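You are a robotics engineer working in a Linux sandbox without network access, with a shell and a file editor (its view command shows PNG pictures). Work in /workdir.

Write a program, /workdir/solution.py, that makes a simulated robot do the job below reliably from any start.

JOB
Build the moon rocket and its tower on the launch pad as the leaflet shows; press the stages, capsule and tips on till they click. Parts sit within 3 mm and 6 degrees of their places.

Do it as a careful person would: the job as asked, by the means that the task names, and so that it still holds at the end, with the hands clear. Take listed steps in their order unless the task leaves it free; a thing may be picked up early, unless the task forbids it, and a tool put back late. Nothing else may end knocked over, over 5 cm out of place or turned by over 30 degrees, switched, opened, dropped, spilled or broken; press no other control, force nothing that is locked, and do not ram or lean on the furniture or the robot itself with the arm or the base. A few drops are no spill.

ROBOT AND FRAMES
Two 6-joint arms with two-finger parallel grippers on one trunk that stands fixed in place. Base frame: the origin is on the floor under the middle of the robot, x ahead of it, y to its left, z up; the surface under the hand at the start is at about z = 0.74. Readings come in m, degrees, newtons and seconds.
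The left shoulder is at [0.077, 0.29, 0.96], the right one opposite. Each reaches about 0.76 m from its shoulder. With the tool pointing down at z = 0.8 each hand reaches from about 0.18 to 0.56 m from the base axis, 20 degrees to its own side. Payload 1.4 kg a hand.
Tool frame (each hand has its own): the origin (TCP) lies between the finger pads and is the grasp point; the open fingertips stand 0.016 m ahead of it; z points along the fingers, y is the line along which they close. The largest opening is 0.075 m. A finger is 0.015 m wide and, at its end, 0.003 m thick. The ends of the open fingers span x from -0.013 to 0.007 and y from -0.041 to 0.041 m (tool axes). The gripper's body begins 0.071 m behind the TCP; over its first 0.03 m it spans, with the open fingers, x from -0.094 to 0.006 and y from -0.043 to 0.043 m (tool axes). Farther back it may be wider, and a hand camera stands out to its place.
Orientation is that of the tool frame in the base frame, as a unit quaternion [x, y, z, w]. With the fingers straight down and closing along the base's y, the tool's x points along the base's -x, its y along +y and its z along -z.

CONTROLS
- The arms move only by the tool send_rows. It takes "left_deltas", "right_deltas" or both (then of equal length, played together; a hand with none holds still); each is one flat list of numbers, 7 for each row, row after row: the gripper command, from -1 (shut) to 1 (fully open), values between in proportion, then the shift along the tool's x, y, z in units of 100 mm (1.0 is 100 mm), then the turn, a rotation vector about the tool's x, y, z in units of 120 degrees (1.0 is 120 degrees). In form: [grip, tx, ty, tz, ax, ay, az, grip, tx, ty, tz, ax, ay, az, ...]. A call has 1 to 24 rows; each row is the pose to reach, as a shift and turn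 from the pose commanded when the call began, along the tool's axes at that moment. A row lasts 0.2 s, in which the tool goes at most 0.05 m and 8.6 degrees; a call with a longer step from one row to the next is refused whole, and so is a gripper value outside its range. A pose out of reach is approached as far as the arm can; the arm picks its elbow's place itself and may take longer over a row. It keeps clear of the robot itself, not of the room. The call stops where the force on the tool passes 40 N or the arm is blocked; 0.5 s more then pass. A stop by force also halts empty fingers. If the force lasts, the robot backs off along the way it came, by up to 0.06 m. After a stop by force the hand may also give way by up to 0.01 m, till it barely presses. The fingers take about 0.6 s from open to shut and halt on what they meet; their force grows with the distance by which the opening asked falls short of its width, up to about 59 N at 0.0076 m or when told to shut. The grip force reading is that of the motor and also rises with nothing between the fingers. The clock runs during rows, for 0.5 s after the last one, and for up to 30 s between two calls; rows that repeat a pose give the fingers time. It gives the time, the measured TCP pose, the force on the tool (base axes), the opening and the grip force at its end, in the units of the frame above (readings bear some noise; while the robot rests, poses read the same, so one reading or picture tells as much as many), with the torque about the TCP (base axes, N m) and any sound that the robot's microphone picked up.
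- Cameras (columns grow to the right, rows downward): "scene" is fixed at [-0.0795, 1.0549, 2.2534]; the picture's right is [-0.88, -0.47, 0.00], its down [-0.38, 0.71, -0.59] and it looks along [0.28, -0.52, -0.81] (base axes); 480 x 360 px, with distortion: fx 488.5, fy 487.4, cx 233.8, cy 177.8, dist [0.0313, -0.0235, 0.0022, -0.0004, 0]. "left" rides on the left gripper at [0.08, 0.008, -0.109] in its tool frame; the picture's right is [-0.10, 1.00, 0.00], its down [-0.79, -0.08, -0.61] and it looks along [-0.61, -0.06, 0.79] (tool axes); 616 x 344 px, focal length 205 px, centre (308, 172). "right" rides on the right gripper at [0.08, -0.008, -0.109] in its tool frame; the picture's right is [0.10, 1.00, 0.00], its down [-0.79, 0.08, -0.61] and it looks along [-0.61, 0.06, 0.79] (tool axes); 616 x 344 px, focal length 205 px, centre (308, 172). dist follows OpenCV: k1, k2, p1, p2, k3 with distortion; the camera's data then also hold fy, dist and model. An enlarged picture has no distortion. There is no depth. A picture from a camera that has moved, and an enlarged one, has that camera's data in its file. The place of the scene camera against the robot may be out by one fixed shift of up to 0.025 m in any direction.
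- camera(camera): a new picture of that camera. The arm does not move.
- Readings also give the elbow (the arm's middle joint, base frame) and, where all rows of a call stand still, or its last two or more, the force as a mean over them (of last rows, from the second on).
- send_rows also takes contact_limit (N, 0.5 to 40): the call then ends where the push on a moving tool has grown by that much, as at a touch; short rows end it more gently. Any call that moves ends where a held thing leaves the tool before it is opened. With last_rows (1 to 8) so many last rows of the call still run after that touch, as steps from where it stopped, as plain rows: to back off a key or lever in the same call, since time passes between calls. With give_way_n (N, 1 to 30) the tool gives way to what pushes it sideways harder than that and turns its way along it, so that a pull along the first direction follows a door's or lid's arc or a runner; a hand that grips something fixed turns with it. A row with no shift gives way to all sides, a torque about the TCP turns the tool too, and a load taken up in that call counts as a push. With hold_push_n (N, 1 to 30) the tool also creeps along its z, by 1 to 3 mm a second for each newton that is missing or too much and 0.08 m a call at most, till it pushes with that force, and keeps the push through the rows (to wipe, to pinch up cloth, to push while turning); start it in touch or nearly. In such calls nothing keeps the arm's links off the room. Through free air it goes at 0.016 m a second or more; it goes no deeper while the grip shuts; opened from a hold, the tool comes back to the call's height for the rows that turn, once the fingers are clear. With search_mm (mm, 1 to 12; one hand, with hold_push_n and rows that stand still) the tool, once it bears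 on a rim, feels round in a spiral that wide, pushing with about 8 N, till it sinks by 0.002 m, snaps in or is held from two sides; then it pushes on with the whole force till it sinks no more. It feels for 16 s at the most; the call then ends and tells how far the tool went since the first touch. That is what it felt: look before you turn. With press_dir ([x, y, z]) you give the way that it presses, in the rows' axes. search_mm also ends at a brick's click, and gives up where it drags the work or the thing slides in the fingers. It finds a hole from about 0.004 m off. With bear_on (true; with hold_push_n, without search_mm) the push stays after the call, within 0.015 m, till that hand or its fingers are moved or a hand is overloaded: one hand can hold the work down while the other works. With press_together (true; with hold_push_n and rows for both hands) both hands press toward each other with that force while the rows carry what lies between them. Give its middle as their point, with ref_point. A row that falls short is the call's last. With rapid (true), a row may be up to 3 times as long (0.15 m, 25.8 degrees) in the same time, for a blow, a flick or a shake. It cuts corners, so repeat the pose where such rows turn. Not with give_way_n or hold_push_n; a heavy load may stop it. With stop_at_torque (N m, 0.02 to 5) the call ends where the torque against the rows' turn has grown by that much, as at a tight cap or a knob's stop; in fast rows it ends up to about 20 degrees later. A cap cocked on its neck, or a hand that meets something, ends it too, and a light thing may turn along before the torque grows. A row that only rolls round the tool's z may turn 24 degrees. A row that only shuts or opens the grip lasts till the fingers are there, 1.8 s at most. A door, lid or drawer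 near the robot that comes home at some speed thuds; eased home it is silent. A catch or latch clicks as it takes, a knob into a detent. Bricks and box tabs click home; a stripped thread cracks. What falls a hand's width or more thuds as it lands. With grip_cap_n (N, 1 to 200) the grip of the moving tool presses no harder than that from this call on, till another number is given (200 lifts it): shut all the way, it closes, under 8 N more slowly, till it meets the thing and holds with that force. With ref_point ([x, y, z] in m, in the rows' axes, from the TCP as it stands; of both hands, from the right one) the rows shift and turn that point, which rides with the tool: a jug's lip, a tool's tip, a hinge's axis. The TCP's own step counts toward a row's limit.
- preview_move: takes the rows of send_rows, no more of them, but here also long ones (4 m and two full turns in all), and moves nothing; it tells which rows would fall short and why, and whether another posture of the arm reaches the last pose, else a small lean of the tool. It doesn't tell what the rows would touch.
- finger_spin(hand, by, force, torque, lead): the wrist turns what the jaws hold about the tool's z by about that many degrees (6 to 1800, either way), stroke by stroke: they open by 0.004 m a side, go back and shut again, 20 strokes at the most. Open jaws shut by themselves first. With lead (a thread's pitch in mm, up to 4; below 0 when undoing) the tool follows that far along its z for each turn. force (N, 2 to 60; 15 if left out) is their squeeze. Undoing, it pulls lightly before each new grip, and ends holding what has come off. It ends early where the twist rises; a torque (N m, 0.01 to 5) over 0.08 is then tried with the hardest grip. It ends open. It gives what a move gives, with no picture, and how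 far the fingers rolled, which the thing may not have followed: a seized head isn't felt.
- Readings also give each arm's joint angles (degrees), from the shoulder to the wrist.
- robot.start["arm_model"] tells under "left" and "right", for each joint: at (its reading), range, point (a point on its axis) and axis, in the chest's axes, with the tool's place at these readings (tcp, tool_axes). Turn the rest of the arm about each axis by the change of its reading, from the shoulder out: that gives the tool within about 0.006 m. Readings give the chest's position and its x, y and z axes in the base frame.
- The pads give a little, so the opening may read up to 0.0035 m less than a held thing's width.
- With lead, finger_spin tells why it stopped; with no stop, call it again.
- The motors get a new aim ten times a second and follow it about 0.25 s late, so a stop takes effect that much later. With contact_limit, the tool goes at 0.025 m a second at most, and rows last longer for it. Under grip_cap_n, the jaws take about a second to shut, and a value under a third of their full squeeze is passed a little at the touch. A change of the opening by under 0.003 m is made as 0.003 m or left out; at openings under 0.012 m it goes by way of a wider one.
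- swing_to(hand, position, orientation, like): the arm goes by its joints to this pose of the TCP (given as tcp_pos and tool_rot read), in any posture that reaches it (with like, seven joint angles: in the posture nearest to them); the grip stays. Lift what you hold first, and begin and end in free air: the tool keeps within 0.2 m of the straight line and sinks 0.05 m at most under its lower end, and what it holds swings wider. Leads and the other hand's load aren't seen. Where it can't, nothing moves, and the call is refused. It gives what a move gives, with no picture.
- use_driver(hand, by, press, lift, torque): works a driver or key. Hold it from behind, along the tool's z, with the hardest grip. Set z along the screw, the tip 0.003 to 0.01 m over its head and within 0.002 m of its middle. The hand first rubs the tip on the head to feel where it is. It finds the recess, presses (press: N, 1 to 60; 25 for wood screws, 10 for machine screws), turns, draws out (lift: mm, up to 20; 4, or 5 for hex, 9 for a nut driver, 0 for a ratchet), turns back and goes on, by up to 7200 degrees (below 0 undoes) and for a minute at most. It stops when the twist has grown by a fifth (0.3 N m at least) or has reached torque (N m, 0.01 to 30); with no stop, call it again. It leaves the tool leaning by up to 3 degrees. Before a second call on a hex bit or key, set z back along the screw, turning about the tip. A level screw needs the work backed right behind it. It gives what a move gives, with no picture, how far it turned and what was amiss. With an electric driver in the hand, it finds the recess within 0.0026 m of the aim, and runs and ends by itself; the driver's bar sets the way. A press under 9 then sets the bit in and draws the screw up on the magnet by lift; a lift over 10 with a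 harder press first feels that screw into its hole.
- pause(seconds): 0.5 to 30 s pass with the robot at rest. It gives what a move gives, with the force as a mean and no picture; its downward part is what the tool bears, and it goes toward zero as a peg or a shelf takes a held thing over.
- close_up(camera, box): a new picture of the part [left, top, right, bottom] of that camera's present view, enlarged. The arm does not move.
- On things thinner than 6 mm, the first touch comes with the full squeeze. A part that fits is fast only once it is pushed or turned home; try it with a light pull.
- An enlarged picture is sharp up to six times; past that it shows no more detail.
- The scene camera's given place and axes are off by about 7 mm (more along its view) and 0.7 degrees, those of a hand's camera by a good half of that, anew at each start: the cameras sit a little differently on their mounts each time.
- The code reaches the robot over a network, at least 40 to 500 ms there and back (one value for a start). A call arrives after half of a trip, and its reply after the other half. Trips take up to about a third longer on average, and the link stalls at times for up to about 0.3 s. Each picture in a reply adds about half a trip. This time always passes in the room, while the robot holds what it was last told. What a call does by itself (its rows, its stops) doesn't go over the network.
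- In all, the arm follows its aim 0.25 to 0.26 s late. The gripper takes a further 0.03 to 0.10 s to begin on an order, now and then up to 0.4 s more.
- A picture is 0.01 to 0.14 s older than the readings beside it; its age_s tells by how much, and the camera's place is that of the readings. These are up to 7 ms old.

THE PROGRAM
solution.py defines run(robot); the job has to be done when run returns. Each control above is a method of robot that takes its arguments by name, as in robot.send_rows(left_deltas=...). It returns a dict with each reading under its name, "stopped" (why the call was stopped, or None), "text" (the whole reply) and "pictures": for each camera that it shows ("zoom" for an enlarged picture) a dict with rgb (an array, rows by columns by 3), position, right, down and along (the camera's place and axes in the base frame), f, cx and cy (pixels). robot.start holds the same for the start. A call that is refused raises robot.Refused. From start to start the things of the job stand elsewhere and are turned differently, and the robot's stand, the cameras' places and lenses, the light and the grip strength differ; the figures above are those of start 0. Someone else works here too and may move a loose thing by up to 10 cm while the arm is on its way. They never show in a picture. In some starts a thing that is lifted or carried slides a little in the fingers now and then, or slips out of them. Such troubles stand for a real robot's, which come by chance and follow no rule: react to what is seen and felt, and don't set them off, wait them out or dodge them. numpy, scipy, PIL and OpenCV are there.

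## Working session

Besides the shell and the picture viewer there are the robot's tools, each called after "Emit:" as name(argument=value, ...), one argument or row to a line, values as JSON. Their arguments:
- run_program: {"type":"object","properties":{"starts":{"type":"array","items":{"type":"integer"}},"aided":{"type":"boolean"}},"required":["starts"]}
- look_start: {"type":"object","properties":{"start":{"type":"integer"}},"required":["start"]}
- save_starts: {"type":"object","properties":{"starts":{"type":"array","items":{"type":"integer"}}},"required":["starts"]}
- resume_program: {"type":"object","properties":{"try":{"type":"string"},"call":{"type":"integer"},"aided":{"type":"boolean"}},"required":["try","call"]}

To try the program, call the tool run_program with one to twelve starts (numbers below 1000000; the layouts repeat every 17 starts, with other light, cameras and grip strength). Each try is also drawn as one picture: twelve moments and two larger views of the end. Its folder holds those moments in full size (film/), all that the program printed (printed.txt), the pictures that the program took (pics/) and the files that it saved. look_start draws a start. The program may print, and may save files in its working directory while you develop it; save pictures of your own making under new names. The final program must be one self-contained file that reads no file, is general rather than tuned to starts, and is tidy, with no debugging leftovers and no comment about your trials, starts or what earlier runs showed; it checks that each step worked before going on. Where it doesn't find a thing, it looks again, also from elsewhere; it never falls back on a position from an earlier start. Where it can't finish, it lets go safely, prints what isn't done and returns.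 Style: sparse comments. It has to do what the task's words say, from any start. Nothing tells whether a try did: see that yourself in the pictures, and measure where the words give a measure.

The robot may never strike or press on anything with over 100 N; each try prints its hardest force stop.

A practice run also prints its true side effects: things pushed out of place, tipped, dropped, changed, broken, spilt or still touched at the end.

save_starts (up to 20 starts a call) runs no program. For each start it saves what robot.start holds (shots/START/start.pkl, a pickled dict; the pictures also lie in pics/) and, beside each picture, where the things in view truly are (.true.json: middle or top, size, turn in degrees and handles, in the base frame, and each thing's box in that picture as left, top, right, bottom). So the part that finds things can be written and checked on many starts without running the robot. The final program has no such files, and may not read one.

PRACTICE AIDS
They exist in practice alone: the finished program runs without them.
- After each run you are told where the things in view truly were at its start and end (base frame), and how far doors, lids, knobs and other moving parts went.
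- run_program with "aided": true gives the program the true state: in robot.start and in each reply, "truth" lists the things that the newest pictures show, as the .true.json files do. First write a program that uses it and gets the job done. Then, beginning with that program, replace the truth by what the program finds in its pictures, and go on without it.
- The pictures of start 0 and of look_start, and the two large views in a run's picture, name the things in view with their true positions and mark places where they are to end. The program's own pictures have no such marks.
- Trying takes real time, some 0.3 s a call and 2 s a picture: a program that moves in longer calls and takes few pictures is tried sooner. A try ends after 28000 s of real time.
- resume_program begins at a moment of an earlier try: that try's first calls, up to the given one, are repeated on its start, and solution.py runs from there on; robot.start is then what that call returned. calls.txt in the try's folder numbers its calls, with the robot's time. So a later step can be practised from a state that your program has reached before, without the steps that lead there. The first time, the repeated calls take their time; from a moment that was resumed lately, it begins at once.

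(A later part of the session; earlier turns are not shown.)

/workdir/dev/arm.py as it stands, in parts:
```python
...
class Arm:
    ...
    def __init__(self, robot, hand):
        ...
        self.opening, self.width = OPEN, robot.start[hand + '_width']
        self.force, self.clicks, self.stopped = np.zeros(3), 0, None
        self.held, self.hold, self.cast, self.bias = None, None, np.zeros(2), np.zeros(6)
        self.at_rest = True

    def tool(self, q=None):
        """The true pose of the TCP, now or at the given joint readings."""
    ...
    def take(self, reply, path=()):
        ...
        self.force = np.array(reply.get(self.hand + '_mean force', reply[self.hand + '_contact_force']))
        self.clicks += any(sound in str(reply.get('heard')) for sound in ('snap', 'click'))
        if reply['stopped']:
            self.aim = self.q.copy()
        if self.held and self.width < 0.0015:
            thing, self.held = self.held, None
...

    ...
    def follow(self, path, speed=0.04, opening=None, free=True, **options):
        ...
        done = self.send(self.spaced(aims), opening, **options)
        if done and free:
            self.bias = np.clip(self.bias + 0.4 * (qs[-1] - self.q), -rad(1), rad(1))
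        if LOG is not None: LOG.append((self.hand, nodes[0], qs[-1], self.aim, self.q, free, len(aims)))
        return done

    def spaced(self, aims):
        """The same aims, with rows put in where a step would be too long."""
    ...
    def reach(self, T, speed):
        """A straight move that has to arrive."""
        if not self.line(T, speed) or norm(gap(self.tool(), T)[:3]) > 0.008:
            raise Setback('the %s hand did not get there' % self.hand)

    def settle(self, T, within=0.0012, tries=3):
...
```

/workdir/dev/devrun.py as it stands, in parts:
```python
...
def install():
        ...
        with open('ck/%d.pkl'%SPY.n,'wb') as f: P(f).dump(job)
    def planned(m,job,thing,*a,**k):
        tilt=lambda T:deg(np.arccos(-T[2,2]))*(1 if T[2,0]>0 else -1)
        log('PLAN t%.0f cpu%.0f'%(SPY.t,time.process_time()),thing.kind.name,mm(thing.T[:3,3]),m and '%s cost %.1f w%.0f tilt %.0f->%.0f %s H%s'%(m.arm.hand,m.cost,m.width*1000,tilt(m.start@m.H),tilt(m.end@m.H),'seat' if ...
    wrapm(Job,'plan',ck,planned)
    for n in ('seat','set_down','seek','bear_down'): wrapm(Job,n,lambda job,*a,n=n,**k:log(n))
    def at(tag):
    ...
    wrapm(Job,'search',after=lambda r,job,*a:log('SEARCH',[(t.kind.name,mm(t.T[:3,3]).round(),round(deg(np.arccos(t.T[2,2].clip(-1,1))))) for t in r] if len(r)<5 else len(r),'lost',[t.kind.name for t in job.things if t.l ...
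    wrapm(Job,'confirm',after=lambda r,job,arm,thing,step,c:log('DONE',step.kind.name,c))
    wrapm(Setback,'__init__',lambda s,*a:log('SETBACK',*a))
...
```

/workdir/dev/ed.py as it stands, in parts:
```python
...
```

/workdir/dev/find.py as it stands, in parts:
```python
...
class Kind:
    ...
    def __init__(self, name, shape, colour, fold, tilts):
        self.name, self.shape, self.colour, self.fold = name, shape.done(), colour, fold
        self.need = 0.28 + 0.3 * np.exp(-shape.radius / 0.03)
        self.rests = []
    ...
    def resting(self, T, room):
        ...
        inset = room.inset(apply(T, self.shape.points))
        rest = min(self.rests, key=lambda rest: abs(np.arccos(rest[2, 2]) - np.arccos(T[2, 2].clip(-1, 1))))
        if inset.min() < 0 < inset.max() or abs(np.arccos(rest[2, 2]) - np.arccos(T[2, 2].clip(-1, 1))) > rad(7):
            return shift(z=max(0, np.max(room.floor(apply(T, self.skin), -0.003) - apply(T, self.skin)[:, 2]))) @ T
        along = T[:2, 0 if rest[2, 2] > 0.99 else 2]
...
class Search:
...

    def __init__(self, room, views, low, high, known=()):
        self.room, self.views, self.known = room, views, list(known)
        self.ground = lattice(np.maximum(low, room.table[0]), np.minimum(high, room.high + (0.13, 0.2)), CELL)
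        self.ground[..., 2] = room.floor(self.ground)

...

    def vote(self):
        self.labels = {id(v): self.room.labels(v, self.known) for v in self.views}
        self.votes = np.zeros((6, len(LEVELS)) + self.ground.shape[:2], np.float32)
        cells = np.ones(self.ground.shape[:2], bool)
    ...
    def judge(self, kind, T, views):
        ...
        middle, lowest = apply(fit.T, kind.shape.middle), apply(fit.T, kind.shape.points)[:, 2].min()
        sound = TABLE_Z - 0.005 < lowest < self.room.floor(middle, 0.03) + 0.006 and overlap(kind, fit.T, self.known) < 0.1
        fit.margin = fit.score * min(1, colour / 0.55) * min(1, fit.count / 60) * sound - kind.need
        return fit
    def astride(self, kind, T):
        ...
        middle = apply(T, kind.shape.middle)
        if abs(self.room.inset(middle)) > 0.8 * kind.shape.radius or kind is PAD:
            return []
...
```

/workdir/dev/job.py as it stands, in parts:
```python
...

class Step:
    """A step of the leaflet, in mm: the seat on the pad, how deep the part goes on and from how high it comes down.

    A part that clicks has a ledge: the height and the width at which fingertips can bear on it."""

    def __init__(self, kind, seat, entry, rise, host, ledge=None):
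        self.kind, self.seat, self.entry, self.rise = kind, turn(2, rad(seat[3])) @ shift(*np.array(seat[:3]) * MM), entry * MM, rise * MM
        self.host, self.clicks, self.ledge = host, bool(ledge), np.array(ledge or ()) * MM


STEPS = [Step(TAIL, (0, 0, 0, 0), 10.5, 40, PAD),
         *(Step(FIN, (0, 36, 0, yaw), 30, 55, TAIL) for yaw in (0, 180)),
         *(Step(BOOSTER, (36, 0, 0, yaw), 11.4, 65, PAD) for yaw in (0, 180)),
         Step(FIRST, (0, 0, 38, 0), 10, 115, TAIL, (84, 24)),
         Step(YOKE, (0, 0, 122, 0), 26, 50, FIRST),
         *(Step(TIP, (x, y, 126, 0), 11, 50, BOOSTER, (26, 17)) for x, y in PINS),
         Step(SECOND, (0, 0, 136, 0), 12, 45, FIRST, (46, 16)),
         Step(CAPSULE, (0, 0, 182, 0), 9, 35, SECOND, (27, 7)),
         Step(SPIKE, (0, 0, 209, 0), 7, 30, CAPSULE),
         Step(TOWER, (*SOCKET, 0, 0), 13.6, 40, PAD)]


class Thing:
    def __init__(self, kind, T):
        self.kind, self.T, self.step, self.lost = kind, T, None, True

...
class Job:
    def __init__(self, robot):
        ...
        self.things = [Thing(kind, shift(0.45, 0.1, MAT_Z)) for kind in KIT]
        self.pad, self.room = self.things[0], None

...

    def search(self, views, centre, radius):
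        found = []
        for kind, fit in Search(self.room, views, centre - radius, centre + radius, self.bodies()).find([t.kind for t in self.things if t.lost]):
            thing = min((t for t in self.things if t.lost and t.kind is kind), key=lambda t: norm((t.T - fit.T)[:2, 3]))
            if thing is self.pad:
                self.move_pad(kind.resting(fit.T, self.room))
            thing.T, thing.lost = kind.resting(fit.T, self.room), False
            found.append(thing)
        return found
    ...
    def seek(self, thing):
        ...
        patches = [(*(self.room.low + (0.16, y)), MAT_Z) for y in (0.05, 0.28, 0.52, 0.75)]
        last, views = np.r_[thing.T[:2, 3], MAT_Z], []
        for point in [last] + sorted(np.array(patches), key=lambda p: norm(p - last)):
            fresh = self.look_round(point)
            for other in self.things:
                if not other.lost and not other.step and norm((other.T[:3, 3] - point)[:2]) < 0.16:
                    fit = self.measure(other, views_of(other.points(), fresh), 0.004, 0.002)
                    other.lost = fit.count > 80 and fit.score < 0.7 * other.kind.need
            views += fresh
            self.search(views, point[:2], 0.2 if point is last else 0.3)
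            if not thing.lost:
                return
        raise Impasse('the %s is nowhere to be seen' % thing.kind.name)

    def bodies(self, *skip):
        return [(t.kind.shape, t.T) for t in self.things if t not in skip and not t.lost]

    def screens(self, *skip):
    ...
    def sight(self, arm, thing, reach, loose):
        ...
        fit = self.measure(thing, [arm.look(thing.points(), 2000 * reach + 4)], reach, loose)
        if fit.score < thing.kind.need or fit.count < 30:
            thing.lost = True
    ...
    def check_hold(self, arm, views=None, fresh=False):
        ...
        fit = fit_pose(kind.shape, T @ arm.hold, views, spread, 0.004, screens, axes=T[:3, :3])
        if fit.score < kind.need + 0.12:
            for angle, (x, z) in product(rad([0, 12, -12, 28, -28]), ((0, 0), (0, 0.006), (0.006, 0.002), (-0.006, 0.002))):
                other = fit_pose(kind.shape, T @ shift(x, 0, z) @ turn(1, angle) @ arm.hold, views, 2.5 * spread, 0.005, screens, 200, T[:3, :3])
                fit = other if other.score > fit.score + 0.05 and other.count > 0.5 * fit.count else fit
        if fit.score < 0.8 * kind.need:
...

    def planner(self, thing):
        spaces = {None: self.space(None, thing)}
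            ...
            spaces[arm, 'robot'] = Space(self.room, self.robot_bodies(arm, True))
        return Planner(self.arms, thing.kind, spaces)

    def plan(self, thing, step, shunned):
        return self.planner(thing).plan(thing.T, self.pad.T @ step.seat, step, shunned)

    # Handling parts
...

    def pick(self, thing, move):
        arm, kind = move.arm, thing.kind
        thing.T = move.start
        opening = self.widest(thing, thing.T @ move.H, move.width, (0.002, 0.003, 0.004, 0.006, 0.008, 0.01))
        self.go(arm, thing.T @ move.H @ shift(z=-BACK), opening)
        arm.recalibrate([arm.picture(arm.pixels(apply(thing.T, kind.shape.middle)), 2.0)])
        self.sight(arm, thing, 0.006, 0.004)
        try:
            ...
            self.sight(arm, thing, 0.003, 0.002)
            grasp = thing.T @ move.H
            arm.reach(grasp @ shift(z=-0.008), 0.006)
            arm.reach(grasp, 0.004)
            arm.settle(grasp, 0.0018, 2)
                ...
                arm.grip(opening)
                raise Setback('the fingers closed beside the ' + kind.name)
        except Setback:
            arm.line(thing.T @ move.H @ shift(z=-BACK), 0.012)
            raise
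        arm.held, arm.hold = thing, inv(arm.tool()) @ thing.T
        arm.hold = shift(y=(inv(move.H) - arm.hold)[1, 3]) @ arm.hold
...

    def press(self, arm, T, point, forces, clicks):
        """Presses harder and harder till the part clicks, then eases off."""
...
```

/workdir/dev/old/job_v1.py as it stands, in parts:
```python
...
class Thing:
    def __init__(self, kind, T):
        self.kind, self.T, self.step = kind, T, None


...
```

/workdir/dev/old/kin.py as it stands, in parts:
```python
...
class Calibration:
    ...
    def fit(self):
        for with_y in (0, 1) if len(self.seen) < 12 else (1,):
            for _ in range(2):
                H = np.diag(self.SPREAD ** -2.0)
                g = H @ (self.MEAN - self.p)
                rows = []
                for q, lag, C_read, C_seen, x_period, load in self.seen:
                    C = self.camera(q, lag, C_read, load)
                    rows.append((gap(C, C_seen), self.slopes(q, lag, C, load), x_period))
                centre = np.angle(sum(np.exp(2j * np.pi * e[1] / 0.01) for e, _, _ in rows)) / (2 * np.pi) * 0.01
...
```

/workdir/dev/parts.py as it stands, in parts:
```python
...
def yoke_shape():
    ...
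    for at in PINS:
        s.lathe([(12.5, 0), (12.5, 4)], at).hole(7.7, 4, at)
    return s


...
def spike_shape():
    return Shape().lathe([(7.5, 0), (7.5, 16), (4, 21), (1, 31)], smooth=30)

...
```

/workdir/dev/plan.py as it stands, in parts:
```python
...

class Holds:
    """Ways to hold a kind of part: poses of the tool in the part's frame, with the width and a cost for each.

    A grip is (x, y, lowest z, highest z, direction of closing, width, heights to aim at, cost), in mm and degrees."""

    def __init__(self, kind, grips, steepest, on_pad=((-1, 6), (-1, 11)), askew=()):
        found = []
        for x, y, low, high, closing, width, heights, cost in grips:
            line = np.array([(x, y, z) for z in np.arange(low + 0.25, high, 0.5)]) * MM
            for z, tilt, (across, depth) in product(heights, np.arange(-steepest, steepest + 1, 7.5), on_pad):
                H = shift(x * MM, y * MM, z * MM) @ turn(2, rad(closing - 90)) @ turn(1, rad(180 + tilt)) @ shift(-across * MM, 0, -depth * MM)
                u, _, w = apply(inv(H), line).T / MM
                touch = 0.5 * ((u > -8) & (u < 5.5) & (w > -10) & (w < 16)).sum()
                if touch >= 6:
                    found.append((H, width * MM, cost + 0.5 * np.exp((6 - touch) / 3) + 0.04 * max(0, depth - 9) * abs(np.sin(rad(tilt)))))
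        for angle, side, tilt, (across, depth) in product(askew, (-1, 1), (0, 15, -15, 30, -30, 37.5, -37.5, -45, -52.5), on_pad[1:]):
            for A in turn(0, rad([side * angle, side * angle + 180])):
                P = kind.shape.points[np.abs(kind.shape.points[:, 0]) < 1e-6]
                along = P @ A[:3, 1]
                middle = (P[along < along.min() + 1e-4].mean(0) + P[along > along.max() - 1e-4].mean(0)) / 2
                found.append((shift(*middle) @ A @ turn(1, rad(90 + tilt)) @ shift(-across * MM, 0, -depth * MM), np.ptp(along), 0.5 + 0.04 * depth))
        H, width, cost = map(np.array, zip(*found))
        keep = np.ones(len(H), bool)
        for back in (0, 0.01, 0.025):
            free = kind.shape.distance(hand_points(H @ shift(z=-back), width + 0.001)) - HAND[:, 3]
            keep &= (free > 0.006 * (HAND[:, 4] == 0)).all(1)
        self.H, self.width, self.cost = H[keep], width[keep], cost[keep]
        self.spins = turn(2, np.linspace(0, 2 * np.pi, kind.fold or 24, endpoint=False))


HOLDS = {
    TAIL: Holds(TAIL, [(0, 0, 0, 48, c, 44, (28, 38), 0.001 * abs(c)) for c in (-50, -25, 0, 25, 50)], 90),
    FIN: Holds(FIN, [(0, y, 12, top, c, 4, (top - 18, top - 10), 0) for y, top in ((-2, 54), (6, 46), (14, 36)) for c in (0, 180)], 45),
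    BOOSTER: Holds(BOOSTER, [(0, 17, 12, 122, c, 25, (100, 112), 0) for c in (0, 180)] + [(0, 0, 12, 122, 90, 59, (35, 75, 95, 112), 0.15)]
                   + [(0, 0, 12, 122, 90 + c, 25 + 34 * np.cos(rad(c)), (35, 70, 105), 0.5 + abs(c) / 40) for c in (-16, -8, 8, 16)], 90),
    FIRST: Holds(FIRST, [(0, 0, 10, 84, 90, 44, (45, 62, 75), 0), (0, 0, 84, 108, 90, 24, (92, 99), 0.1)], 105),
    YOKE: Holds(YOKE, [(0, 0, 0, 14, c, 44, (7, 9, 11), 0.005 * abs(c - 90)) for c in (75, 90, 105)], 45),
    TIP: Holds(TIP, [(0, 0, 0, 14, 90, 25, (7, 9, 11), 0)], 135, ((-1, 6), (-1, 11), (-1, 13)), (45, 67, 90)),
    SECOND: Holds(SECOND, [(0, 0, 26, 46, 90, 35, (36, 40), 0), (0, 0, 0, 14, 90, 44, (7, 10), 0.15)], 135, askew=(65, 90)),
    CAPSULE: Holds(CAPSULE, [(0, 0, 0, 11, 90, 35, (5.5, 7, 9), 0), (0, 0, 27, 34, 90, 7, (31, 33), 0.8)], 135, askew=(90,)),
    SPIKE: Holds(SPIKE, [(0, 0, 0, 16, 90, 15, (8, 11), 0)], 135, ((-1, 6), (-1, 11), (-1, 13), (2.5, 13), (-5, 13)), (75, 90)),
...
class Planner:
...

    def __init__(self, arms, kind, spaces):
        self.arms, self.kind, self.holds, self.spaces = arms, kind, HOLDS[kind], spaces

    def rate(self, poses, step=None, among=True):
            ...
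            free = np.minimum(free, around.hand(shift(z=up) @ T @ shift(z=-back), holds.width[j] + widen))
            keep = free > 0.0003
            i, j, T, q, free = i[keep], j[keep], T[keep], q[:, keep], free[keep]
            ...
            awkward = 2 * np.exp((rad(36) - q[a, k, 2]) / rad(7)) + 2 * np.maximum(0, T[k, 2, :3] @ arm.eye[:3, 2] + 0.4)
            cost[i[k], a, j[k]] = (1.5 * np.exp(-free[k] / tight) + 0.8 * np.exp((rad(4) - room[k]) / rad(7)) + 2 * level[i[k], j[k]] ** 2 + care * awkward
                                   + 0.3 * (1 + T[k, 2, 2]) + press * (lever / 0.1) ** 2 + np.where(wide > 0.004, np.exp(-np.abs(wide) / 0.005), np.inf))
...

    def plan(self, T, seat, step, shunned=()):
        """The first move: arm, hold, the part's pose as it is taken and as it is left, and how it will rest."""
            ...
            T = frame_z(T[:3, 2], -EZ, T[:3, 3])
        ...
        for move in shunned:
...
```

```bash
cd /workdir/runs/025_start28; ls pics | grep -E '^(765|770)'; cd /workdir/dev; python - <<'E'
import cv2,glob,numpy as np
ims=[]
for n in (765,770):
    f=glob.glob(f'/workdir/runs/025_start28/pics/{n}_*.png') or glob.glob(f'/workdir/runs/025_start28/pics/{n}_*.jpg'); print(f)
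    if f:
        im=cv2.imread(f[0])[60:290,230:390]; im=(255*(im/255.)**0.7).astype(np.uint8); ims.append(cv2.resize(im,None,fx=4,fy=4,interpolation=cv2.INTER_CUBIC))
if ims: cv2.imwrite('/workdir/pics/a.png',np.hstack(ims))
E
cat fitdims.py | head -60; grep -v 'stops so far' ../runs/025_start11/trace.txt | grep -B3 'not where' | cut -c1-170
```

```text
[]
[]
from tools import *
from dims import *
from scipy.spatial import cKDTree
def fit_dims(mk,d,obs,reaches=(2.5,2,1.5,1.2,1,0.8,0.6,0.5,0.4,0.3,0.3),sd=2.0,pv=(0.0005,)*3+(0.003,)*3,fixed=()):
    """obs: list of groups [T,[ [views sharing a camera pose], ...]]"""
    d=dict(d); d0=dict(d); keys=[k for k in d if k not in fixed]; nk=len(keys)
    nv=sum(len(o[1]) for o in obs); N=nk+6*len(obs)+6*nv; X=np.zeros((nv,6))
    for reach in reaches:
        s=mk(d); ps=[mk({**d,k:d[k]+0.003}) for k in keys]
        data=[]; iv=0
        for ig,(T0,vss) in enumerate(obs):
            for vs in vss:
                T=moved(T0@shift(*s.middle),X[iv])@shift(*-s.middle)
                for v in vs:
                    P,Dd=visible_outline(s,T,v,(),700)
                    if len(P)<6: continue
                    uv,n,rows,w=edge_rows(s,T,v,P,Dd); eye=apply(inv(T),v.T[:3,3])
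                    J=np.zeros((len(P),N))
                    for j,p in enumerate(ps):
                        Q,E=p.outline(eye); dist,i=cKDTree(np.c_[Q,np.abs(E)*0.002]).query(np.c_[P,np.abs(Dd)*0.002])
                        J[:,j]=np.where(dist<2e-5,((v.project(apply(T,Q[i]))-uv)*n).sum(1)/0.003,0)
                    J[:,nk+6*ig:nk+6*ig+6]=rows; a=nk+6*len(obs)+6*iv; J[:,a:a+6]=rows
                    px=max(2.0,reach*0.001*v.f/norm(apply(T,s.middle)-v.T[:3,3]))
                    o,p=find_edges(v,uv,n,px); data.append((J,o,p,np.full(len(P),px),w))
                iv+=1
        J,o,p,px,w0=map(np.concatenate,zip(*data))
        prior=np.r_[[sd**-2]*nk,[1e4]*(6*len(obs)),np.tile(np.array(pv)**-2.,nv)]
        back=np.r_[[d0[k]-d[k] for k in keys],np.zeros(6*len(obs)),-X.ravel()]; x=np.zeros(N)
        for nar in (0.6,0.45,0.35,0.3):
            sg=px*nar; like=p*np.exp(-0.5*((o-(J@x)[:,None])/sg[:,None])**2); tot=like.sum(1)
            w=w0*tot/(tot+0.15)/(sg**2+0.5)/6
            H=np.diag(prior)+(J.T*w)@J; x=np.linalg.solve(H,prior*back+J.T@(w*(like*o).sum(1)/(tot+1e-9)))
        for j,k in enumerate(keys): d[k]+=x[j]
        for ig,ob in enumerate(obs): ob[0]=moved(ob[0]@shift(*s.middle),x[nk+6*ig:nk+6*ig+6])@shift(*-s.middle)
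        X+=x[nk+6*len(obs):].reshape(-1,6)
    e=np.sqrt(np.diag(np.linalg.inv(H)))
    print(' '.join('%s=%.2f(%.2f)'%(k,d[k],e[j]) for j,k in enumerate(keys)),'| hit %.2f'%np.average(tot,weights=w0))
    s=mk(d); Ts=[]; iv=0
    for T0,vss in obs:
        for vs in vss: Ts.append((vs,moved(T0@shift(*s.middle),X[iv])@shift(*-s.middle))); iv+=1
    return d,Ts
def crop(v,s,T,size=380):
    uv=v.project(apply(T,s.points)); a=np.maximum(uv.min(0)-8,0).astype(int); b=np.minimum(uv.max(0)+8,(v.w,v.h)).astype(int)
    k=size/max(b-a); im=draw(v,[(s,T)],k,0.6); return im[int(a[1]*k):int(b[1]*k),int(a[0]*k):int(b[0]*k)]
if __name__=='__main__':
    D=pickle.load(open('geo.pkl','rb')); P=pickle.load(open('poses.pkl','rb')); ims=[]
    for kind in sys.argv[1:]:
        obs=[[P[kind,g[0]],[D[k]['v'][1:] for k in g if D[k]['ok']]] for g in GROUPS[kind]]
        print(kind,end=': '); d,Ts=fit_dims(lambda d:make(kind,d),DIM[kind],obs); s=make(kind,d)
        print('   z0',[(apply(o[0],s.middle)*1000).round(1)[2] for o in obs],[deg(np.arccos(o[0][2,2])).round(1) for o in obs])
        ims+=[crop(vs[-1],s,T) for vs,T in Ts[::max(1,len(Ts)//4)][:4]]
    mont(ims,'../pics/a.png',4)
 438   go left [-14.  27.  73.  65.   8.  32.]
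 440   cal n27 [ 0.  0. -0. -0. -0.  0.]
 441   fit measure booster tip sc 0.23 n 39 d [ 1.6 -2.7  0.1 -0.5  0.9  0.3] sd [0.5 0.6 0.7] true [-101.6  137.7 -152.2] y14.0 t101
 441 SETBACK the booster tip is not where it was
--
 528   go left [ -1.  30.  75.  73.  16. -90.]
 530   cal n33 [ 0.  0. -0.  0. -0. -0.]
 531   fit measure booster tip sc 0.63 n 27 d [-0.1  0.7  0.   2.   0.2 -0. ] sd [0.1 0.1 0.8] true [1.8 0.  0.1] y55.0 t0
 531 SETBACK the booster tip is not where it was
```

```bash
cd /workdir/runs/025_start28; ls pics | wc -l; ls pics | tail -5; sed -n '765p;770p' calls.txt; cd /workdir/dev; python - <<'E'
import cv2,glob,numpy as np
ims=[]
for n in ('0765','0770'):
    im=cv2.imread(f'/workdir/runs/025_start28/ov/{n}_check_hold_spike.jpg')[60:290,230:390]; im=(255*(im/255.)**0.8).astype(np.uint8); ims.append(cv2.resize(im,None,fx=3.5,fy=3.5,interpolation=cv2.INTER_CUBIC))
cv2.imwrite('/workdir/pics/a.png',np.hstack(ims))
E
```

```text
492
987_zoom.png
995_zoom.json
995_zoom.png
996_zoom.json
996_zoom.png
765 1133.9 s close_up
770 1147.2 s close_up
```

View /workdir/pics/a.png

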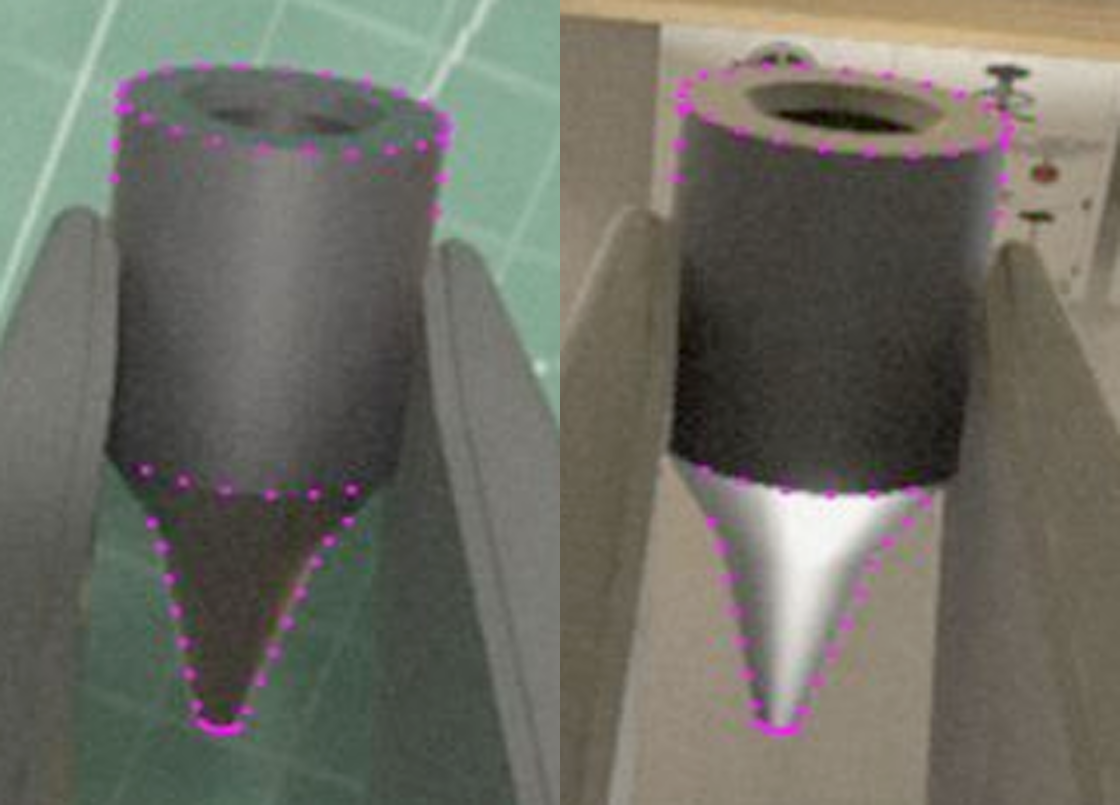

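```bash
cd /workdir/dev; mkdir -p old2; cp kin.py vis.py shapes.py parts.py room.py find.py arm.py plan.py job.py devrun.py old2/; python - <<'E'
from ed import sub
sub('parts.py',[
("""        s.lathe([(12.5, 0), (12.5, 4)], at).hole(7.7, 4, at)
""","""        s.lathe([(12.5, 0), (12.5, 4)], at).hole(7.7, 4, at)
        s.solid([(*p, z) for k in (0.5, 0.72) for p in square(*k * np.array(at), 2.5) for z in (0, 4)])
"""),
("(4, 21), (1, 31)], smooth=30)","(4, 21), (1, 31)], smooth=30).circle(4.5, 0, DOWNWARD)")])

sub('arm.py',[
("""        self.at_rest = True

    def tool""","""        self.at_rest, self.doubt = True, 0.0

    def tool"""),
("""        if reply['stopped']:
            self.aim = self.q.copy()
""","""        if reply['stopped']:
            self.aim, self.doubt = self.q.copy(), 4.0
"""),
("""        if done and free:
            self.bias = np.clip(self.bias + 0.4 * (qs[-1] - self.q), -rad(1), rad(1))
""","""        if done and free:
            # A stop leaves the robot's aim unknown; it is learnt from how the next moves end.
            self.doubt /= 1 + self.doubt
            self.aim = self.aim - self.doubt * (qs[-1] - self.q)
            self.bias = np.clip(self.bias + 0.4 * (1 - self.doubt) * (qs[-1] - self.q), -rad(1), rad(1))
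"""),
("""        if not self.line(T, speed) or norm(gap(self.tool(), T)[:3]) > 0.008:
            raise Setback('the %s hand did not get there' % self.hand)
""","""        for _ in range(2):
            if not self.line(T, speed):
                break
            if norm(gap(self.tool(), T)[:3]) < 0.007:
                return
        raise Setback('the %s hand did not get there' % self.hand)
"""),
])

s=open('plan.py').read()
a=s.index('class Holds:'); b=s.index('LEANS =')
s=s[:a]+'''class Holds:
    """Ways to hold a kind of part: poses of the tool in the part's frame, with the width and a cost for each."""

    def __init__(self, kind, found):
        self.kind, (self.H, self.width, self.cost) = kind, map(np.array, zip(*found))
        self.spins = turn(2, np.linspace(0, 2 * np.pi, kind.fold or 24, endpoint=False))


def gripping(kind, grips, steepest, on_pad=((-1, 6), (-1, 11)), askew=()):
    """A grip is (x, y, lowest z, highest z, direction of closing, width, heights to aim at, cost), in mm and degrees."""
    found = []
    for x, y, low, high, closing, width, heights, cost in grips:
        line = np.array([(x, y, z) for z in np.arange(low + 0.25, high, 0.5)]) * MM
        for z, tilt, (across, depth) in product(heights, np.arange(-steepest, steepest + 1, 7.5), on_pad):
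            H = shift(x * MM, y * MM, z * MM) @ turn(2, rad(closing - 90)) @ turn(1, rad(180 + tilt)) @ shift(-across * MM, 0, -depth * MM)
            u, _, w = apply(inv(H), line).T / MM
            touch = 0.5 * ((u > -8) & (u < 5.5) & (w > -10) & (w < 16)).sum()
            if touch >= min(6, (high - low) / 2):
                found.append((H, width * MM, cost + 0.5 * np.exp((6 - touch) / 3) + 0.04 * max(0, depth - 9) * abs(np.sin(rad(tilt)))))
    for angle, side, tilt, (across, depth) in product(askew, (-1, 1), (0, 15, -15, 30, -30, 37.5, -37.5, -45, -52.5), on_pad[1:]):
        for A in turn(0, rad([side * angle, side * angle + 180])):
            P = kind.shape.points[np.abs(kind.shape.points[:, 0]) < 1e-6]
            along = P @ A[:3, 1]
            middle = (P[along < along.min() + 1e-4].mean(0) + P[along > along.max() - 1e-4].mean(0)) / 2
            found.append((shift(*middle) @ A @ turn(1, rad(90 + tilt)) @ shift(-across * MM, 0, -depth * MM), np.ptp(along), 0.5 + 0.04 * depth))

    def fits(H, width, _):
        P = hand_points(H @ shift(z=-np.array([0, 0.01, 0.025])), width + 0.001)
        return (kind.shape.distance(P) - HAND[:, 3] > 0.006 * (HAND[:, 4] == 0)).all()
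    return Holds(kind, [hold for hold in found if fits(*hold)])


def bearing(kind, height, width, leeway):
    """The fingertips stand on a ledge at either side of the part; they are level at a tilt of -15 degrees."""
    found = []
    for tilt in np.arange(-leeway, leeway + 1, 7.5):
        H = turn(1, rad(165 + tilt))
        ends = apply(H, [(-0.0076, 0, 0.0195), (0.0054, 0, 0.016)])
        found.append((shift(*height * MM * EZ - np.average(ends, 0, np.exp(-ends[:, 2] / 0.002))) @ H, width * MM, (tilt / leeway) ** 2))
    return Holds(kind, found)


HOLDS = {holds.kind: holds for holds in (
    gripping(TAIL, [(0, 0, 0, 48, c, 44, (28, 38), 0.001 * abs(c)) for c in (-50, -25, 0, 25, 50)], 90),
    gripping(FIN, [(0, y, 12, top, c, 4, (top - 18, top - 10), 0) for y, top in ((-2, 54), (6, 46), (14, 36)) for c in (0, 180)], 45),
    gripping(BOOSTER, [(0, 17, 12, 122, c, 25, (100, 112), 0) for c in (0, 180)] + [(0, 0, 12, 122, 90, 59, (35, 75, 95, 112), 0.15)]
             + [(0, 0, 12, 122, 90 + c, 25 + 34 * np.cos(rad(c)), (35, 70, 105), 0.5 + abs(c) / 40) for c in (-16, -8, 8, 16)], 90),
    gripping(FIRST, [(0, 0, 10, 84, 90, 44, (45, 62, 75), 0), (0, 0, 84, 108, 90, 24, (92, 99), 0.1)], 105),
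    gripping(YOKE, [(0, 0, 0, 14, c, 44, (7, 9, 11), 0.005 * abs(c - 90)) for c in (75, 90, 105)], 45),
    gripping(TIP, [(0, 0, 0, 14, 90, 25, (7, 9, 11), 0)], 135, ((-1, 6), (-1, 11), (-1, 13)), (45, 67, 90)),
    gripping(SECOND, [(0, 0, 26, 46, 90, 35, (36, 40), 0), (0, 0, 0, 14, 90, 44, (7, 10), 0.15)], 135, askew=(65, 90)),
    gripping(CAPSULE, [(0, 0, 0, 11, 90, 35, (5.5, 7, 9), 0), (0, 0, 27, 34, 90, 7, (31.5, 33), 0.8)], 135, ((-1, 6), (-1, 11), (1, 14)), (90,)),
    gripping(SPIKE, [(0, 0, 0, 16, 90, 15, (8, 11), 0)], 135, ((-1, 6), (-1, 11), (-1, 13), (2.5, 13), (-5, 13)), (75, 90)),
    gripping(TOWER, [(0, 0, 0, 170, 90, 22, (115, 140, 158), 0)], 90))}
LEDGES = {holds.kind: holds for holds in (
    bearing(FIRST, 84, 24, 30), bearing(TIP, 29, 17, 15), bearing(SECOND, 46, 16, 30), bearing(CAPSULE, 27, 7, 30))}
'''+s[b:]
open('plan.py','w').write(s)
sub('plan.py',[
("""    def __init__(self, arms, kind, spaces):
        self.arms, self.kind, self.holds, self.spaces = arms, kind, HOLDS[kind], spaces
""","""    def __init__(self, arms, holds, spaces):
        self.arms, self.kind, self.holds, self.spaces = arms, holds.kind, holds, spaces
"""),
("keep = free > 0.0003","keep = free > -0.0012"),
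("cost[i[k], a, j[k]] = (1.5 * np.exp(-free[k] / tight) + 0.8","cost[i[k], a, j[k]] = (1.5 * np.exp(-free[k] / tight) + 3 * (free[k] < 0.0003) + 0.8"),
("""        fee = HOP + np.tile(self.holds.cost, len(self.arms))
        start, end = self.rate(T @ spins), self.rate(seat @ spins, step)
        for move in shunned:
            apart = norm(logr(move.H[:3, :3].T @ self.holds.H[:, :3, :3]), axis=1)
            fee.reshape(len(self.arms), -1)[self.arms.index(move.arm)] += 1.2 * np.exp(-apart / rad(25))
""","""        fee, start, end = self.fees(shunned), self.rate(T @ spins), self.rate(seat @ spins, step)
"""),
("""    def plan(self, T, seat""","""    def fees(self, shunned):
        \"\"\"What it costs to take each hold with each arm; more where a move like it has failed.\"\"\"
        fee = HOP + np.tile(self.holds.cost, (len(self.arms), 1))
        for move in shunned:
            apart = norm(logr(move.H[:3, :3].T @ self.holds.H[:, :3, :3]), axis=1)
            fee[self.arms.index(move.arm)] += 1.2 * np.exp(-apart / rad(25))
        return fee.ravel()

    def visit(self, T, step, shunned=()):
        \"\"\"The best way to get at a part that stays on its seat.\"\"\"
        poses = T @ self.holds.spins
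        cost = self.rate(poses, step) + self.fees(shunned)
        k, a, j = np.unravel_index(np.argmin(cost), (len(poses), len(self.arms), len(self.holds.H)))
        return Move(self.arms[a], self.holds.H[j], self.holds.width[j], poses[k], poses[k], None, cost.min()) if cost.min() < np.inf else None

    def plan(self, T, seat"""),
("""        self.arms, self.holds = [arm], copy.copy(self.holds)
        self.holds.H, self.holds.width = inv(arm.hold)[None], np.array([arm.width + 0.001])
""","""        self.arms, self.holds = [arm], Holds(self.kind, [(inv(arm.hold), arm.width + 0.001, 0)])
"""),
])
E
python - <<'E'
import sys; sys.path.insert(0,'/workdir/dev')
import time; t=time.time()
from plan import *
print(time.time()-t,{k.name:len(h.H) for k,h in HOLDS.items()})
h=HOLDS[CAPSULE]; m=h.width<0.01
T=h.H[m]; print(np.round(deg(np.arccos(-T[:,2,2]))*np.sign(T[:,2,0])),h.cost[m].round(1))
for k,h in LEDGES.items(): print(k.name,np.round(deg(np.arccos(-h.H[:,2,2]))*np.sign(h.H[:,2,0])),(h.H[:,:3,3]*1000).round(1)[[0,-1]])
E
```

```text
1.9206678867340088 {'tail unit': 500, 'fin': 262, 'booster pair': 879, 'first stage': 222, 'yoke': 190, 'booster tip': 545, 'second stage': 333, 'capsule': 406, 'spike': 658, 'launch tower': 150}
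[-15.  -8.  -0.   7. -98. -90. -83. -75. -68. -60. -52. -45. -38. -30.] [1.7 1.7 1.6 1.7 1.6 1.6 1.6 1.6 1.5 1.7 1.8 1.9 2.1 2.1]
first stage [-45. -38. -30. -23. -15.  -8.  -0.   7.  15.] [[ -7.9   0.   98.9]
 [ -1.9   0.  104.6]]
booster tip [-30. -23. -15.  -8.  -0.] [[-5.3  0.  45. ]
 [-5.7  0.  48. ]]
second stage [-45. -38. -30. -23. -15.  -8.  -0.   7.  15.] [[-7.9  0.  60.9]
 [-1.9  0.  66.6]]
capsule [-45. -38. -30. -23. -15.  -8.  -0.   7.  15.] [[-7.9  0.  41.9]
 [-1.9  0.  47.6]]
```

```bash
cd /workdir/dev; python - <<'E'
from ed import sub
s=open('job.py').read()
a=s.index('class Step:'); b=s.index('class Thing:')
s=s[:a]+'''class Step:
    """A step of the leaflet, in mm: the seat on the pad, how deep the part goes on and from how high it comes down."""

    def __init__(self, kind, seat, entry, rise, host):
        self.kind, self.host, self.clicks = kind, host, kind in LEDGES
        self.seat, self.entry, self.rise = turn(2, rad(seat[3])) @ shift(*np.array(seat[:3]) * MM), entry * MM, rise * MM


STEPS = [Step(TAIL, (0, 0, 0, 0), 10.5, 40, PAD),
         *(Step(FIN, (0, 36, 0, yaw), 30, 55, TAIL) for yaw in (0, 180)),
         *(Step(BOOSTER, (36, 0, 0, yaw), 11.4, 65, PAD) for yaw in (0, 180)),
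         Step(FIRST, (0, 0, 38, 0), 10, 115, TAIL),
         Step(YOKE, (0, 0, 122, 0), 26, 50, FIRST),
         *(Step(TIP, (x, y, 126, 0), 11, 50, BOOSTER) for x, y in PINS),
         Step(SECOND, (0, 0, 136, 0), 12, 45, FIRST),
         Step(CAPSULE, (0, 0, 182, 0), 9, 35, SECOND),
         Step(SPIKE, (0, 0, 209, 0), 7, 30, CAPSULE),
         Step(TOWER, (*SOCKET, 0, 0), 13.6, 40, PAD)]


class Impasse(Exception):
    """A step cannot be done."""


'''+s[b:]
a=s.index('    def press(self'); 
s=s[:a]+'''    def press(self, arm, T, point, forces):
        """Presses harder and harder till the part clicks or the hand gives way, then eases off."""
        for force in forces:
            held = arm.push(T, [-EZ * f for f in (force - 2.5, force - 1, force, force)], point)
            if not held or self.clicked() or norm(gap(T, arm.tool())[:3]) > 0.005 + 0.0004 * force:
                break
        arm.push(arm.tool() if arm.stopped else T, [-EZ * f for f in np.linspace(force * held, -2, int(force / 4) + 3)[1:]], point)

    def press_home(self, thing, move):
        """Presses a part that sits on its seat with the fingertips on its ledge, where they cannot slide."""
        arm = move.arm
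        with self.approach(thing, move, move.width + 0.01) as T:
            arm.reach(shift(z=0.004) @ T, 0.005)
            arm.settle(shift(z=0.004) @ T, 0.0015)
            if thing.kind is TIP:
                arm.grip(move.width - 0.003, 3)
            arm.line(shift(z=-0.007) @ T, 0.002, free=False)
            if not -0.005 < (arm.tool() - T)[2, 3] < 0.004:
                raise Setback('the fingers missed the ' + thing.kind.name)
            arm.grip(move.width - 0.003, 3)
            self.press(arm, arm.tool(), apply(arm.tool(), 0.018 * EZ), (6, 12, 17, 21, 25, 28, 31, 34, 37))
            arm.grip(move.width + 0.008, 3)
        self.back_off(arm)

    def seat(self, step, move):
        arm, thing, kind = move.arm, move.arm.held, step.kind
        spin = inv(self.pad.T @ step.seat) @ alike(kind, move.end, move.end @ move.H @ arm.hold)
        berth = shift(y=0.003 * (kind is FIN))
        self.go(arm, shift(z=step.rise) @ self.pad.T @ step.seat @ spin @ berth @ inv(arm.hold))
        self.check_hold(arm)
        goal, allowance = self.sight_pad(arm) @ step.seat @ spin, np.zeros(3)
        end = goal @ inv(arm.hold)
        if not joint_room(arm.joints(end)) > 0 or self.space(None, thing).hand(end[None], arm.width + 0.001)[0] < -0.0025:
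            raise Setback('the %s cannot be put on as it sits in the fingers' % kind.name)
        arm.settle(shift(z=step.rise) @ goal @ berth @ inv(arm.hold), 0.002, 2)
        try:
            arm.reach(shift(z=step.entry + 0.009) @ goal @ berth @ inv(arm.hold), 0.008)
            for attempt in range(10):
                aim = self.sight_host(arm, step, goal)
                scatter = 0.0007 * np.sqrt(max(0, attempt - 1)) * np.array([np.cos(2.4 * attempt), np.sin(2.4 * attempt), 0])
                arm.line(shift(*allowance + scatter + (step.entry + 0.003) * EZ) @ aim @ inv(arm.hold), 0.004)
                if self.lower(arm, shift(*allowance + scatter) @ aim, step):
                    break
                allowance = (allowance + 0.6 * (aim[:3, 3] + scatter - (arm.tool() @ arm.hold)[:3, 3]) * (1, 1, 0)).clip(-0.004, 0.004)
                arm.line(shift(z=step.entry + 0.009 - (arm.tool() @ arm.hold - aim)[2, 3]) @ arm.tool(), 0.005, free=False)
            else:
                raise Setback('the %s does not go on' % kind.name)
            end = shift(*(arm.tool() @ arm.hold - aim)[:2, 3] / 2) @ aim @ inv(arm.hold)
            self.press(arm, end, aim[:3, 3], (5, 11, 15, 18, 21, 24) if step.clicks else (4,))
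        except Setback:
            arm.line(shift(z=step.rise - (arm.tool() @ arm.hold - goal)[2, 3]) @ arm.tool(), 0.008)
            raise
        self.let_go(arm)
        thing.T = aim
        self.back_off(arm)

    def confirm(self, arm, thing, step):
        """Checks that the part has stayed on its seat and is home."""
        aim = thing.T
        fit = fit_pose(thing.kind.shape, aim, [arm.look(thing.points(), 14)], (0.002,) * 3 + (0.04,) * 3, 0.004, self.screens(thing))
        off = gap(aim, fit.T)
        if not self.clicked():
            if fit.score < 0.7 * thing.kind.need and fit.count > 15:
                thing.lost = True
                raise Setback('the %s has not stayed on' % thing.kind.name)
            if step.clicks or off[2] > 0.003 or norm(off[:2]) > 0.004 or norm(off[3:5]) > rad(6):
                thing.T = fit.T
                raise Setback('the %s is not home' % thing.kind.name)
        thing.T, thing.step = moved(aim, off * (1, 1, 0, 0, 0, 1)), step

    # The job

    def clicked(self):
        return any(arm.clicked for arm in self.arms)

    def perched(self, thing, step):
        """Whether a part that has to click sits on its seat."""
        D = inv(self.pad.T @ step.seat) @ thing.T
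        return step.clicks and norm(D[:2, 3]) < 0.007 and -0.005 < D[2, 3] < 0.6 * step.entry and D[2, 2] > 0.98

    def advance(self, step, shunned):
        """One move of a part: to its seat, to a spot from where it gets there, or down on its seat."""
        self.free_hands()
        for thing in self.things:
            if thing.lost and (not thing.sought or thing is self.pad):
                self.seek(thing)
        parts = [t for t in self.things if t.kind is step.kind and not t.step]
        if all(t.lost for t in parts):
            self.seek(parts[0])
        parts = [t for t in parts if not t.lost and not self.pad.lost]
        for thing in sorted(parts, key=lambda t: (t is not self.last, norm((t.T - self.pad.T)[:2, 3]))):
            if self.perched(thing, step) and self.clicked():
                thing.step = step
                return
            pressing = self.perched(thing, step) and sum(m.start is m.end for m in shunned[-3:]) < 3
            planner = self.planner(thing, LEDGES if pressing else HOLDS)
            move = planner.visit(thing.T, step, shunned) if pressing else planner.plan(thing.T, self.pad.T @ step.seat, step, shunned)
            if move:
                break
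        else:
            raise Impasse('the %s %s' % (step.kind.name, 'cannot be brought to its seat' if parts else 'or the pad is nowhere to be seen'))
        self.last = thing
        shunned.append(move)
        self.clear_way(move.arm)
        if pressing:
            self.press_home(thing, move)
        else:
            self.pick(thing, move)
            if move.rest is not None:
                self.set_down(move)
                return shunned.pop()
            self.seat(step, move)
        self.confirm(move.arm, thing, step)

    def do(self, step):
        shunned, tries = [], 0
        for arm in self.arms:
            arm.clicked = False
        while not any(t.step is step for t in self.things):
            tries += 1
            if tries > 16:
                raise Impasse('the %s would not go on' % step.kind.name)
            try:
                self.advance(step, shunned)
            except Setback as why:
                print('%s; trying again' % why)
'''
open('job.py','w').write(s)
sub('job.py',[
("from plan import *\n","from plan import *\nfrom contextlib import contextmanager\n"),
("self.kind, self.T, self.step, self.lost = kind, T, None, True","self.kind, self.T, self.step = kind, T, None\n        self.lost, self.sought = True, False"),
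("self.pad, self.room = self.things[0], None","self.pad, self.room, self.last = self.things[0], None, None"),
("""    def search(self, views, centre, radius):
        found = []
        for kind, fit in Search(self.room, views, centre - radius, centre + radius, self.bodies()).find([t.kind for t in self.things if t.lost]):
""","""    def search(self, views, centre, radius, level=None):
        found, search = [], Search(self.room, views, centre - radius, centre + radius, self.bodies(), level)
        for kind, fit in search.find([t.kind for t in self.things if t.lost]):
"""),
("""            thing.T, thing.lost = kind.resting(fit.T, self.room), False
""","""            thing.T, thing.lost, thing.sought = kind.resting(fit.T, self.room), False, False
"""),
("""        last, views = np.r_[thing.T[:2, 3], MAT_Z], []
""","""        last, views = np.r_[thing.T[:2, 3], np.clip(thing.T[2, 3] - 0.08, MAT_Z, 0.86)], []
"""),
("""            fresh = self.look_round(point)
""","""            fresh = self.look_round(point)
            fit = self.measure(thing, views_of(thing.points(), fresh), 0.004, 0.002)
            if self.perched(thing, self.step) and fit.score > thing.kind.need + 0.1 and fit.count > 40:
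                thing.T, thing.lost = fit.T, False
                return
"""),
("""            if not thing.lost:
                return
        raise Impasse('the %s is nowhere to be seen' % thing.kind.name)

    def bodies(self, *skip):
        return [(t.kind.shape, t.T) for t in self.things if t not in skip and not t.lost]
""","""            for support in self.assembly():
                if thing.lost and not self.pad.lost and support.kind in (PAD, YOKE) and norm((support.T[:3, 3] - point)[:2]) < 0.3:
                    self.search(views, support.T[:2, 3], support.kind.shape.radius, support.T[2, 3] + 0.004 * (support.kind is YOKE))
            if not thing.lost:
                return
        thing.sought = True

    def bodies(self, *skip):
        return [(t.kind.shape, t.T) for t in self.things if t not in skip and not t.lost]
"""),
("if fit.score < thing.kind.need or fit.count < 30:","if fit.score < thing.kind.need or fit.count < 15:"),
("fit = other if other.score > fit.score + 0.05 and other.count > 0.5 * fit.count else fit","fit = other if other.score > max(fit.score, first + 0.15) and other.count > 0.5 * fit.count else fit"),
("""        if fit.score < kind.need + 0.12:
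""","""        first = fit.score
        if first < kind.need + 0.12:
"""),
("""    def planner(self, thing):""","""    def planner(self, thing, holds=HOLDS):"""),
("""        return Planner(self.arms, thing.kind, spaces)

    def plan(self, thing, step, shunned):
        return self.planner(thing).plan(thing.T, self.pad.T @ step.seat, step, shunned)
""","""        return Planner(self.arms, holds[thing.kind], spaces)
"""),
("""    def pick(self, thing, move):
        arm, kind = move.arm, thing.kind
        thing.T = move.start
        opening = self.widest(thing, thing.T @ move.H, move.width, (0.002, 0.003, 0.004, 0.006, 0.008, 0.01))
        self.go(arm, thing.T @ move.H @ shift(z=-BACK), opening)
        arm.recalibrate([arm.picture(arm.pixels(apply(thing.T, kind.shape.middle)), 2.0)])
""","""    @contextmanager
    def approach(self, thing, move, opening):
        \"\"\"Brings the hand up to the part by sight and gives the pose to take; backs off after a setback.\"\"\"
        arm, thing.T = move.arm, move.start
        self.go(arm, thing.T @ move.H @ shift(z=-BACK), opening)
        arm.recalibrate([arm.picture(arm.pixels(apply(thing.T, thing.kind.shape.middle)), 2.0)])
"""),
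("""            grasp = thing.T @ move.H
            arm.reach(grasp @ shift(z=-0.008), 0.006)
""","""            yield thing.T @ move.H
        except Setback:
            arm.line(thing.T @ move.H @ shift(z=-BACK), 0.012)
            raise

    def pick(self, thing, move):
        arm, kind = move.arm, thing.kind
        opening = self.widest(thing, move.start @ move.H, move.width, (0.002, 0.003, 0.004, 0.006, 0.008, 0.01))
        with self.approach(thing, move, opening) as grasp:
            arm.reach(grasp @ shift(z=-0.008), 0.006)
"""),
("""                raise Setback('the fingers closed beside the ' + kind.name)
        except Setback:
            arm.line(thing.T @ move.H @ shift(z=-BACK), 0.012)
            raise
""","""                raise Setback('the fingers closed beside the ' + kind.name)
"""),
("        shunned, tries = [], 0\n","        self.step, shunned, tries = step, [], 0\n"),
("self.pad, self.room, self.last = self.things[0], None, None","self.pad, self.room, self.step, self.last = self.things[0], None, None, None"),
])
sub('arm.py',[("self.force, self.clicks, self.stopped = np.zeros(3), 0, None","self.force, self.clicked, self.stopped = np.zeros(3), False, None"),
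("self.clicks += any(","self.clicked |= any(")])
sub('plan.py',[("""        return Move(self.arms[a], self.holds.H[j], self.holds.width[j], poses[k], poses[k], None, cost.min()) if""",
"""        return Move(self.arms[a], self.holds.H[j], self.holds.width[j], poses[k], None, None, cost.min()) if""")])
sub('job.py',[("sum(m.start is m.end for m in shunned[-3:])","sum(m.end is None for m in shunned[-3:])")])
sub('find.py',[
("""    def __init__(self, room, views, low, high, known=()):
        self.room, self.views, self.known = room, views, list(known)
""","""    def __init__(self, room, views, low, high, known=(), level=None):
        self.room, self.views, self.known, self.level = room, views, list(known), level
"""),
("self.ground[..., 2] = room.floor(self.ground)","self.ground[..., 2] = level or room.floor(self.ground)"),
("""    def vote(self):
        self.labels = {id(v): self.room.labels(v, self.known) for v in self.views}
""","""    def label(self, view):
        \"\"\"Up on the pad or the rocket, their own grey counts as the ground.\"\"\"
        if not self.level:
            return self.room.labels(view, self.known)
        labels = self.room.labels(view, [(shape, T) for shape, T in self.known if shape.colour != GREY])
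        light, grey = view.blurred(2).max(2), labels == GREY
        usual = view.sample(light * grey, self.ground)
        labels[grey & (np.abs(light / np.median(np.r_[usual[usual > 0], 150]) - 1) < 0.15)] = GROUND
        return labels

    def vote(self):
        self.labels = {id(v): self.label(v) for v in self.views}
"""),
("""        sound = TABLE_Z - 0.005 < lowest < self.room.floor(middle, 0.03) + 0.006 and overlap(kind, fit.T, self.known) < 0.1
""","""        sound = (self.level or TABLE_Z) - 0.005 < lowest < (self.level or self.room.floor(middle, 0.03)) + 0.006
        sound &= overlap(kind, fit.T, self.known) < 0.1
"""),
("> 0.8 * kind.shape.radius or kind is PAD:","> 0.8 * kind.shape.radius or kind is PAD or self.level:"),
("        self.need = 0.28","        shape.colour, self.need = colour, 0.28"),
("""        rest = min(self.rests, key=lambda rest: abs(np.arccos(rest[2, 2]) - np.arccos(T[2, 2].clip(-1, 1))))
        if inset.min() < 0 < inset.max() or""","""        rest = min(self.rests, key=lambda rest: abs(np.arccos(rest[2, 2]) - np.arccos(T[2, 2].clip(-1, 1))))
        raised = apply(T, self.shape.points)[:, 2].min() > MAT_Z + 0.008
        if raised or inset.min() < 0 < inset.max() or"""),
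])
sub('devrun.py',[
("""    def planned(m,job,thing,*a,**k):""","""    def planned(m,pl,T,*a,**k):"""),
("thing.kind.name,mm(thing.T[:3,3]),m and","pl.kind.name,mm(T[:3,3]),m and"),
("tilt(m.end@m.H),'seat' if","tilt((m.start if m.end is None else m.end)@m.H),'visit' if m.end is None else 'seat' if"),
("    wrapm(Job,'plan',ck,planned)\n","    wrapm(Job,'advance',ck); wrapm(Planner,'plan',after=planned); wrapm(Planner,'visit',after=planned)\n"),
("'seek','bear_down'","'seek','press_home'"),
("lambda r,job,arm,thing,step,c:log('DONE',step.kind.name,c)","lambda r,job,arm,thing,step:log('DONE',step.kind.name,job.clicked())"),
])
E
python -c "import job"; sed -n '/def approach/,/def let_go/p' job.py
```

```text
    def approach(self, thing, move, opening):
        """Brings the hand up to the part by sight and gives the pose to take; backs off after a setback."""
        arm, thing.T = move.arm, move.start
        self.go(arm, thing.T @ move.H @ shift(z=-BACK), opening)
        arm.recalibrate([arm.picture(arm.pixels(apply(thing.T, thing.kind.shape.middle)), 2.0)])
        self.sight(arm, thing, 0.006, 0.004)
        try:
            arm.reach(thing.T @ move.H @ shift(z=-0.02), 0.012)
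            self.sight(arm, thing, 0.003, 0.002)
            yield thing.T @ move.H
        except Setback:
            arm.line(thing.T @ move.H @ shift(z=-BACK), 0.012)
            raise

    def pick(self, thing, move):
        arm, kind = move.arm, thing.kind
        opening = self.widest(thing, move.start @ move.H, move.width, (0.002, 0.003, 0.004, 0.006, 0.008, 0.01))
        with self.approach(thing, move, opening) as grasp:
            arm.reach(grasp @ shift(z=-0.008), 0.006)
            arm.reach(grasp, 0.004)
            arm.settle(grasp, 0.0018, 2)
            arm.grip(0)
            if not max(0.002, move.width - 0.005) < arm.width < move.width + 0.003:
                arm.grip(opening)
                raise Setback('the fingers closed beside the ' + kind.name)
        arm.held, arm.hold = thing, inv(arm.tool()) @ thing.T
        arm.hold = shift(y=(inv(move.H) - arm.hold)[1, 3]) @ arm.hold
        arm.line(shift(z=LIFT) @ grasp, 0.008)
        arm.line(shift(z=LIFT + 0.01) @ grasp @ shift(z=-0.025))
        self.check_hold(arm, fresh=True)

    def let_go(self, arm):
```

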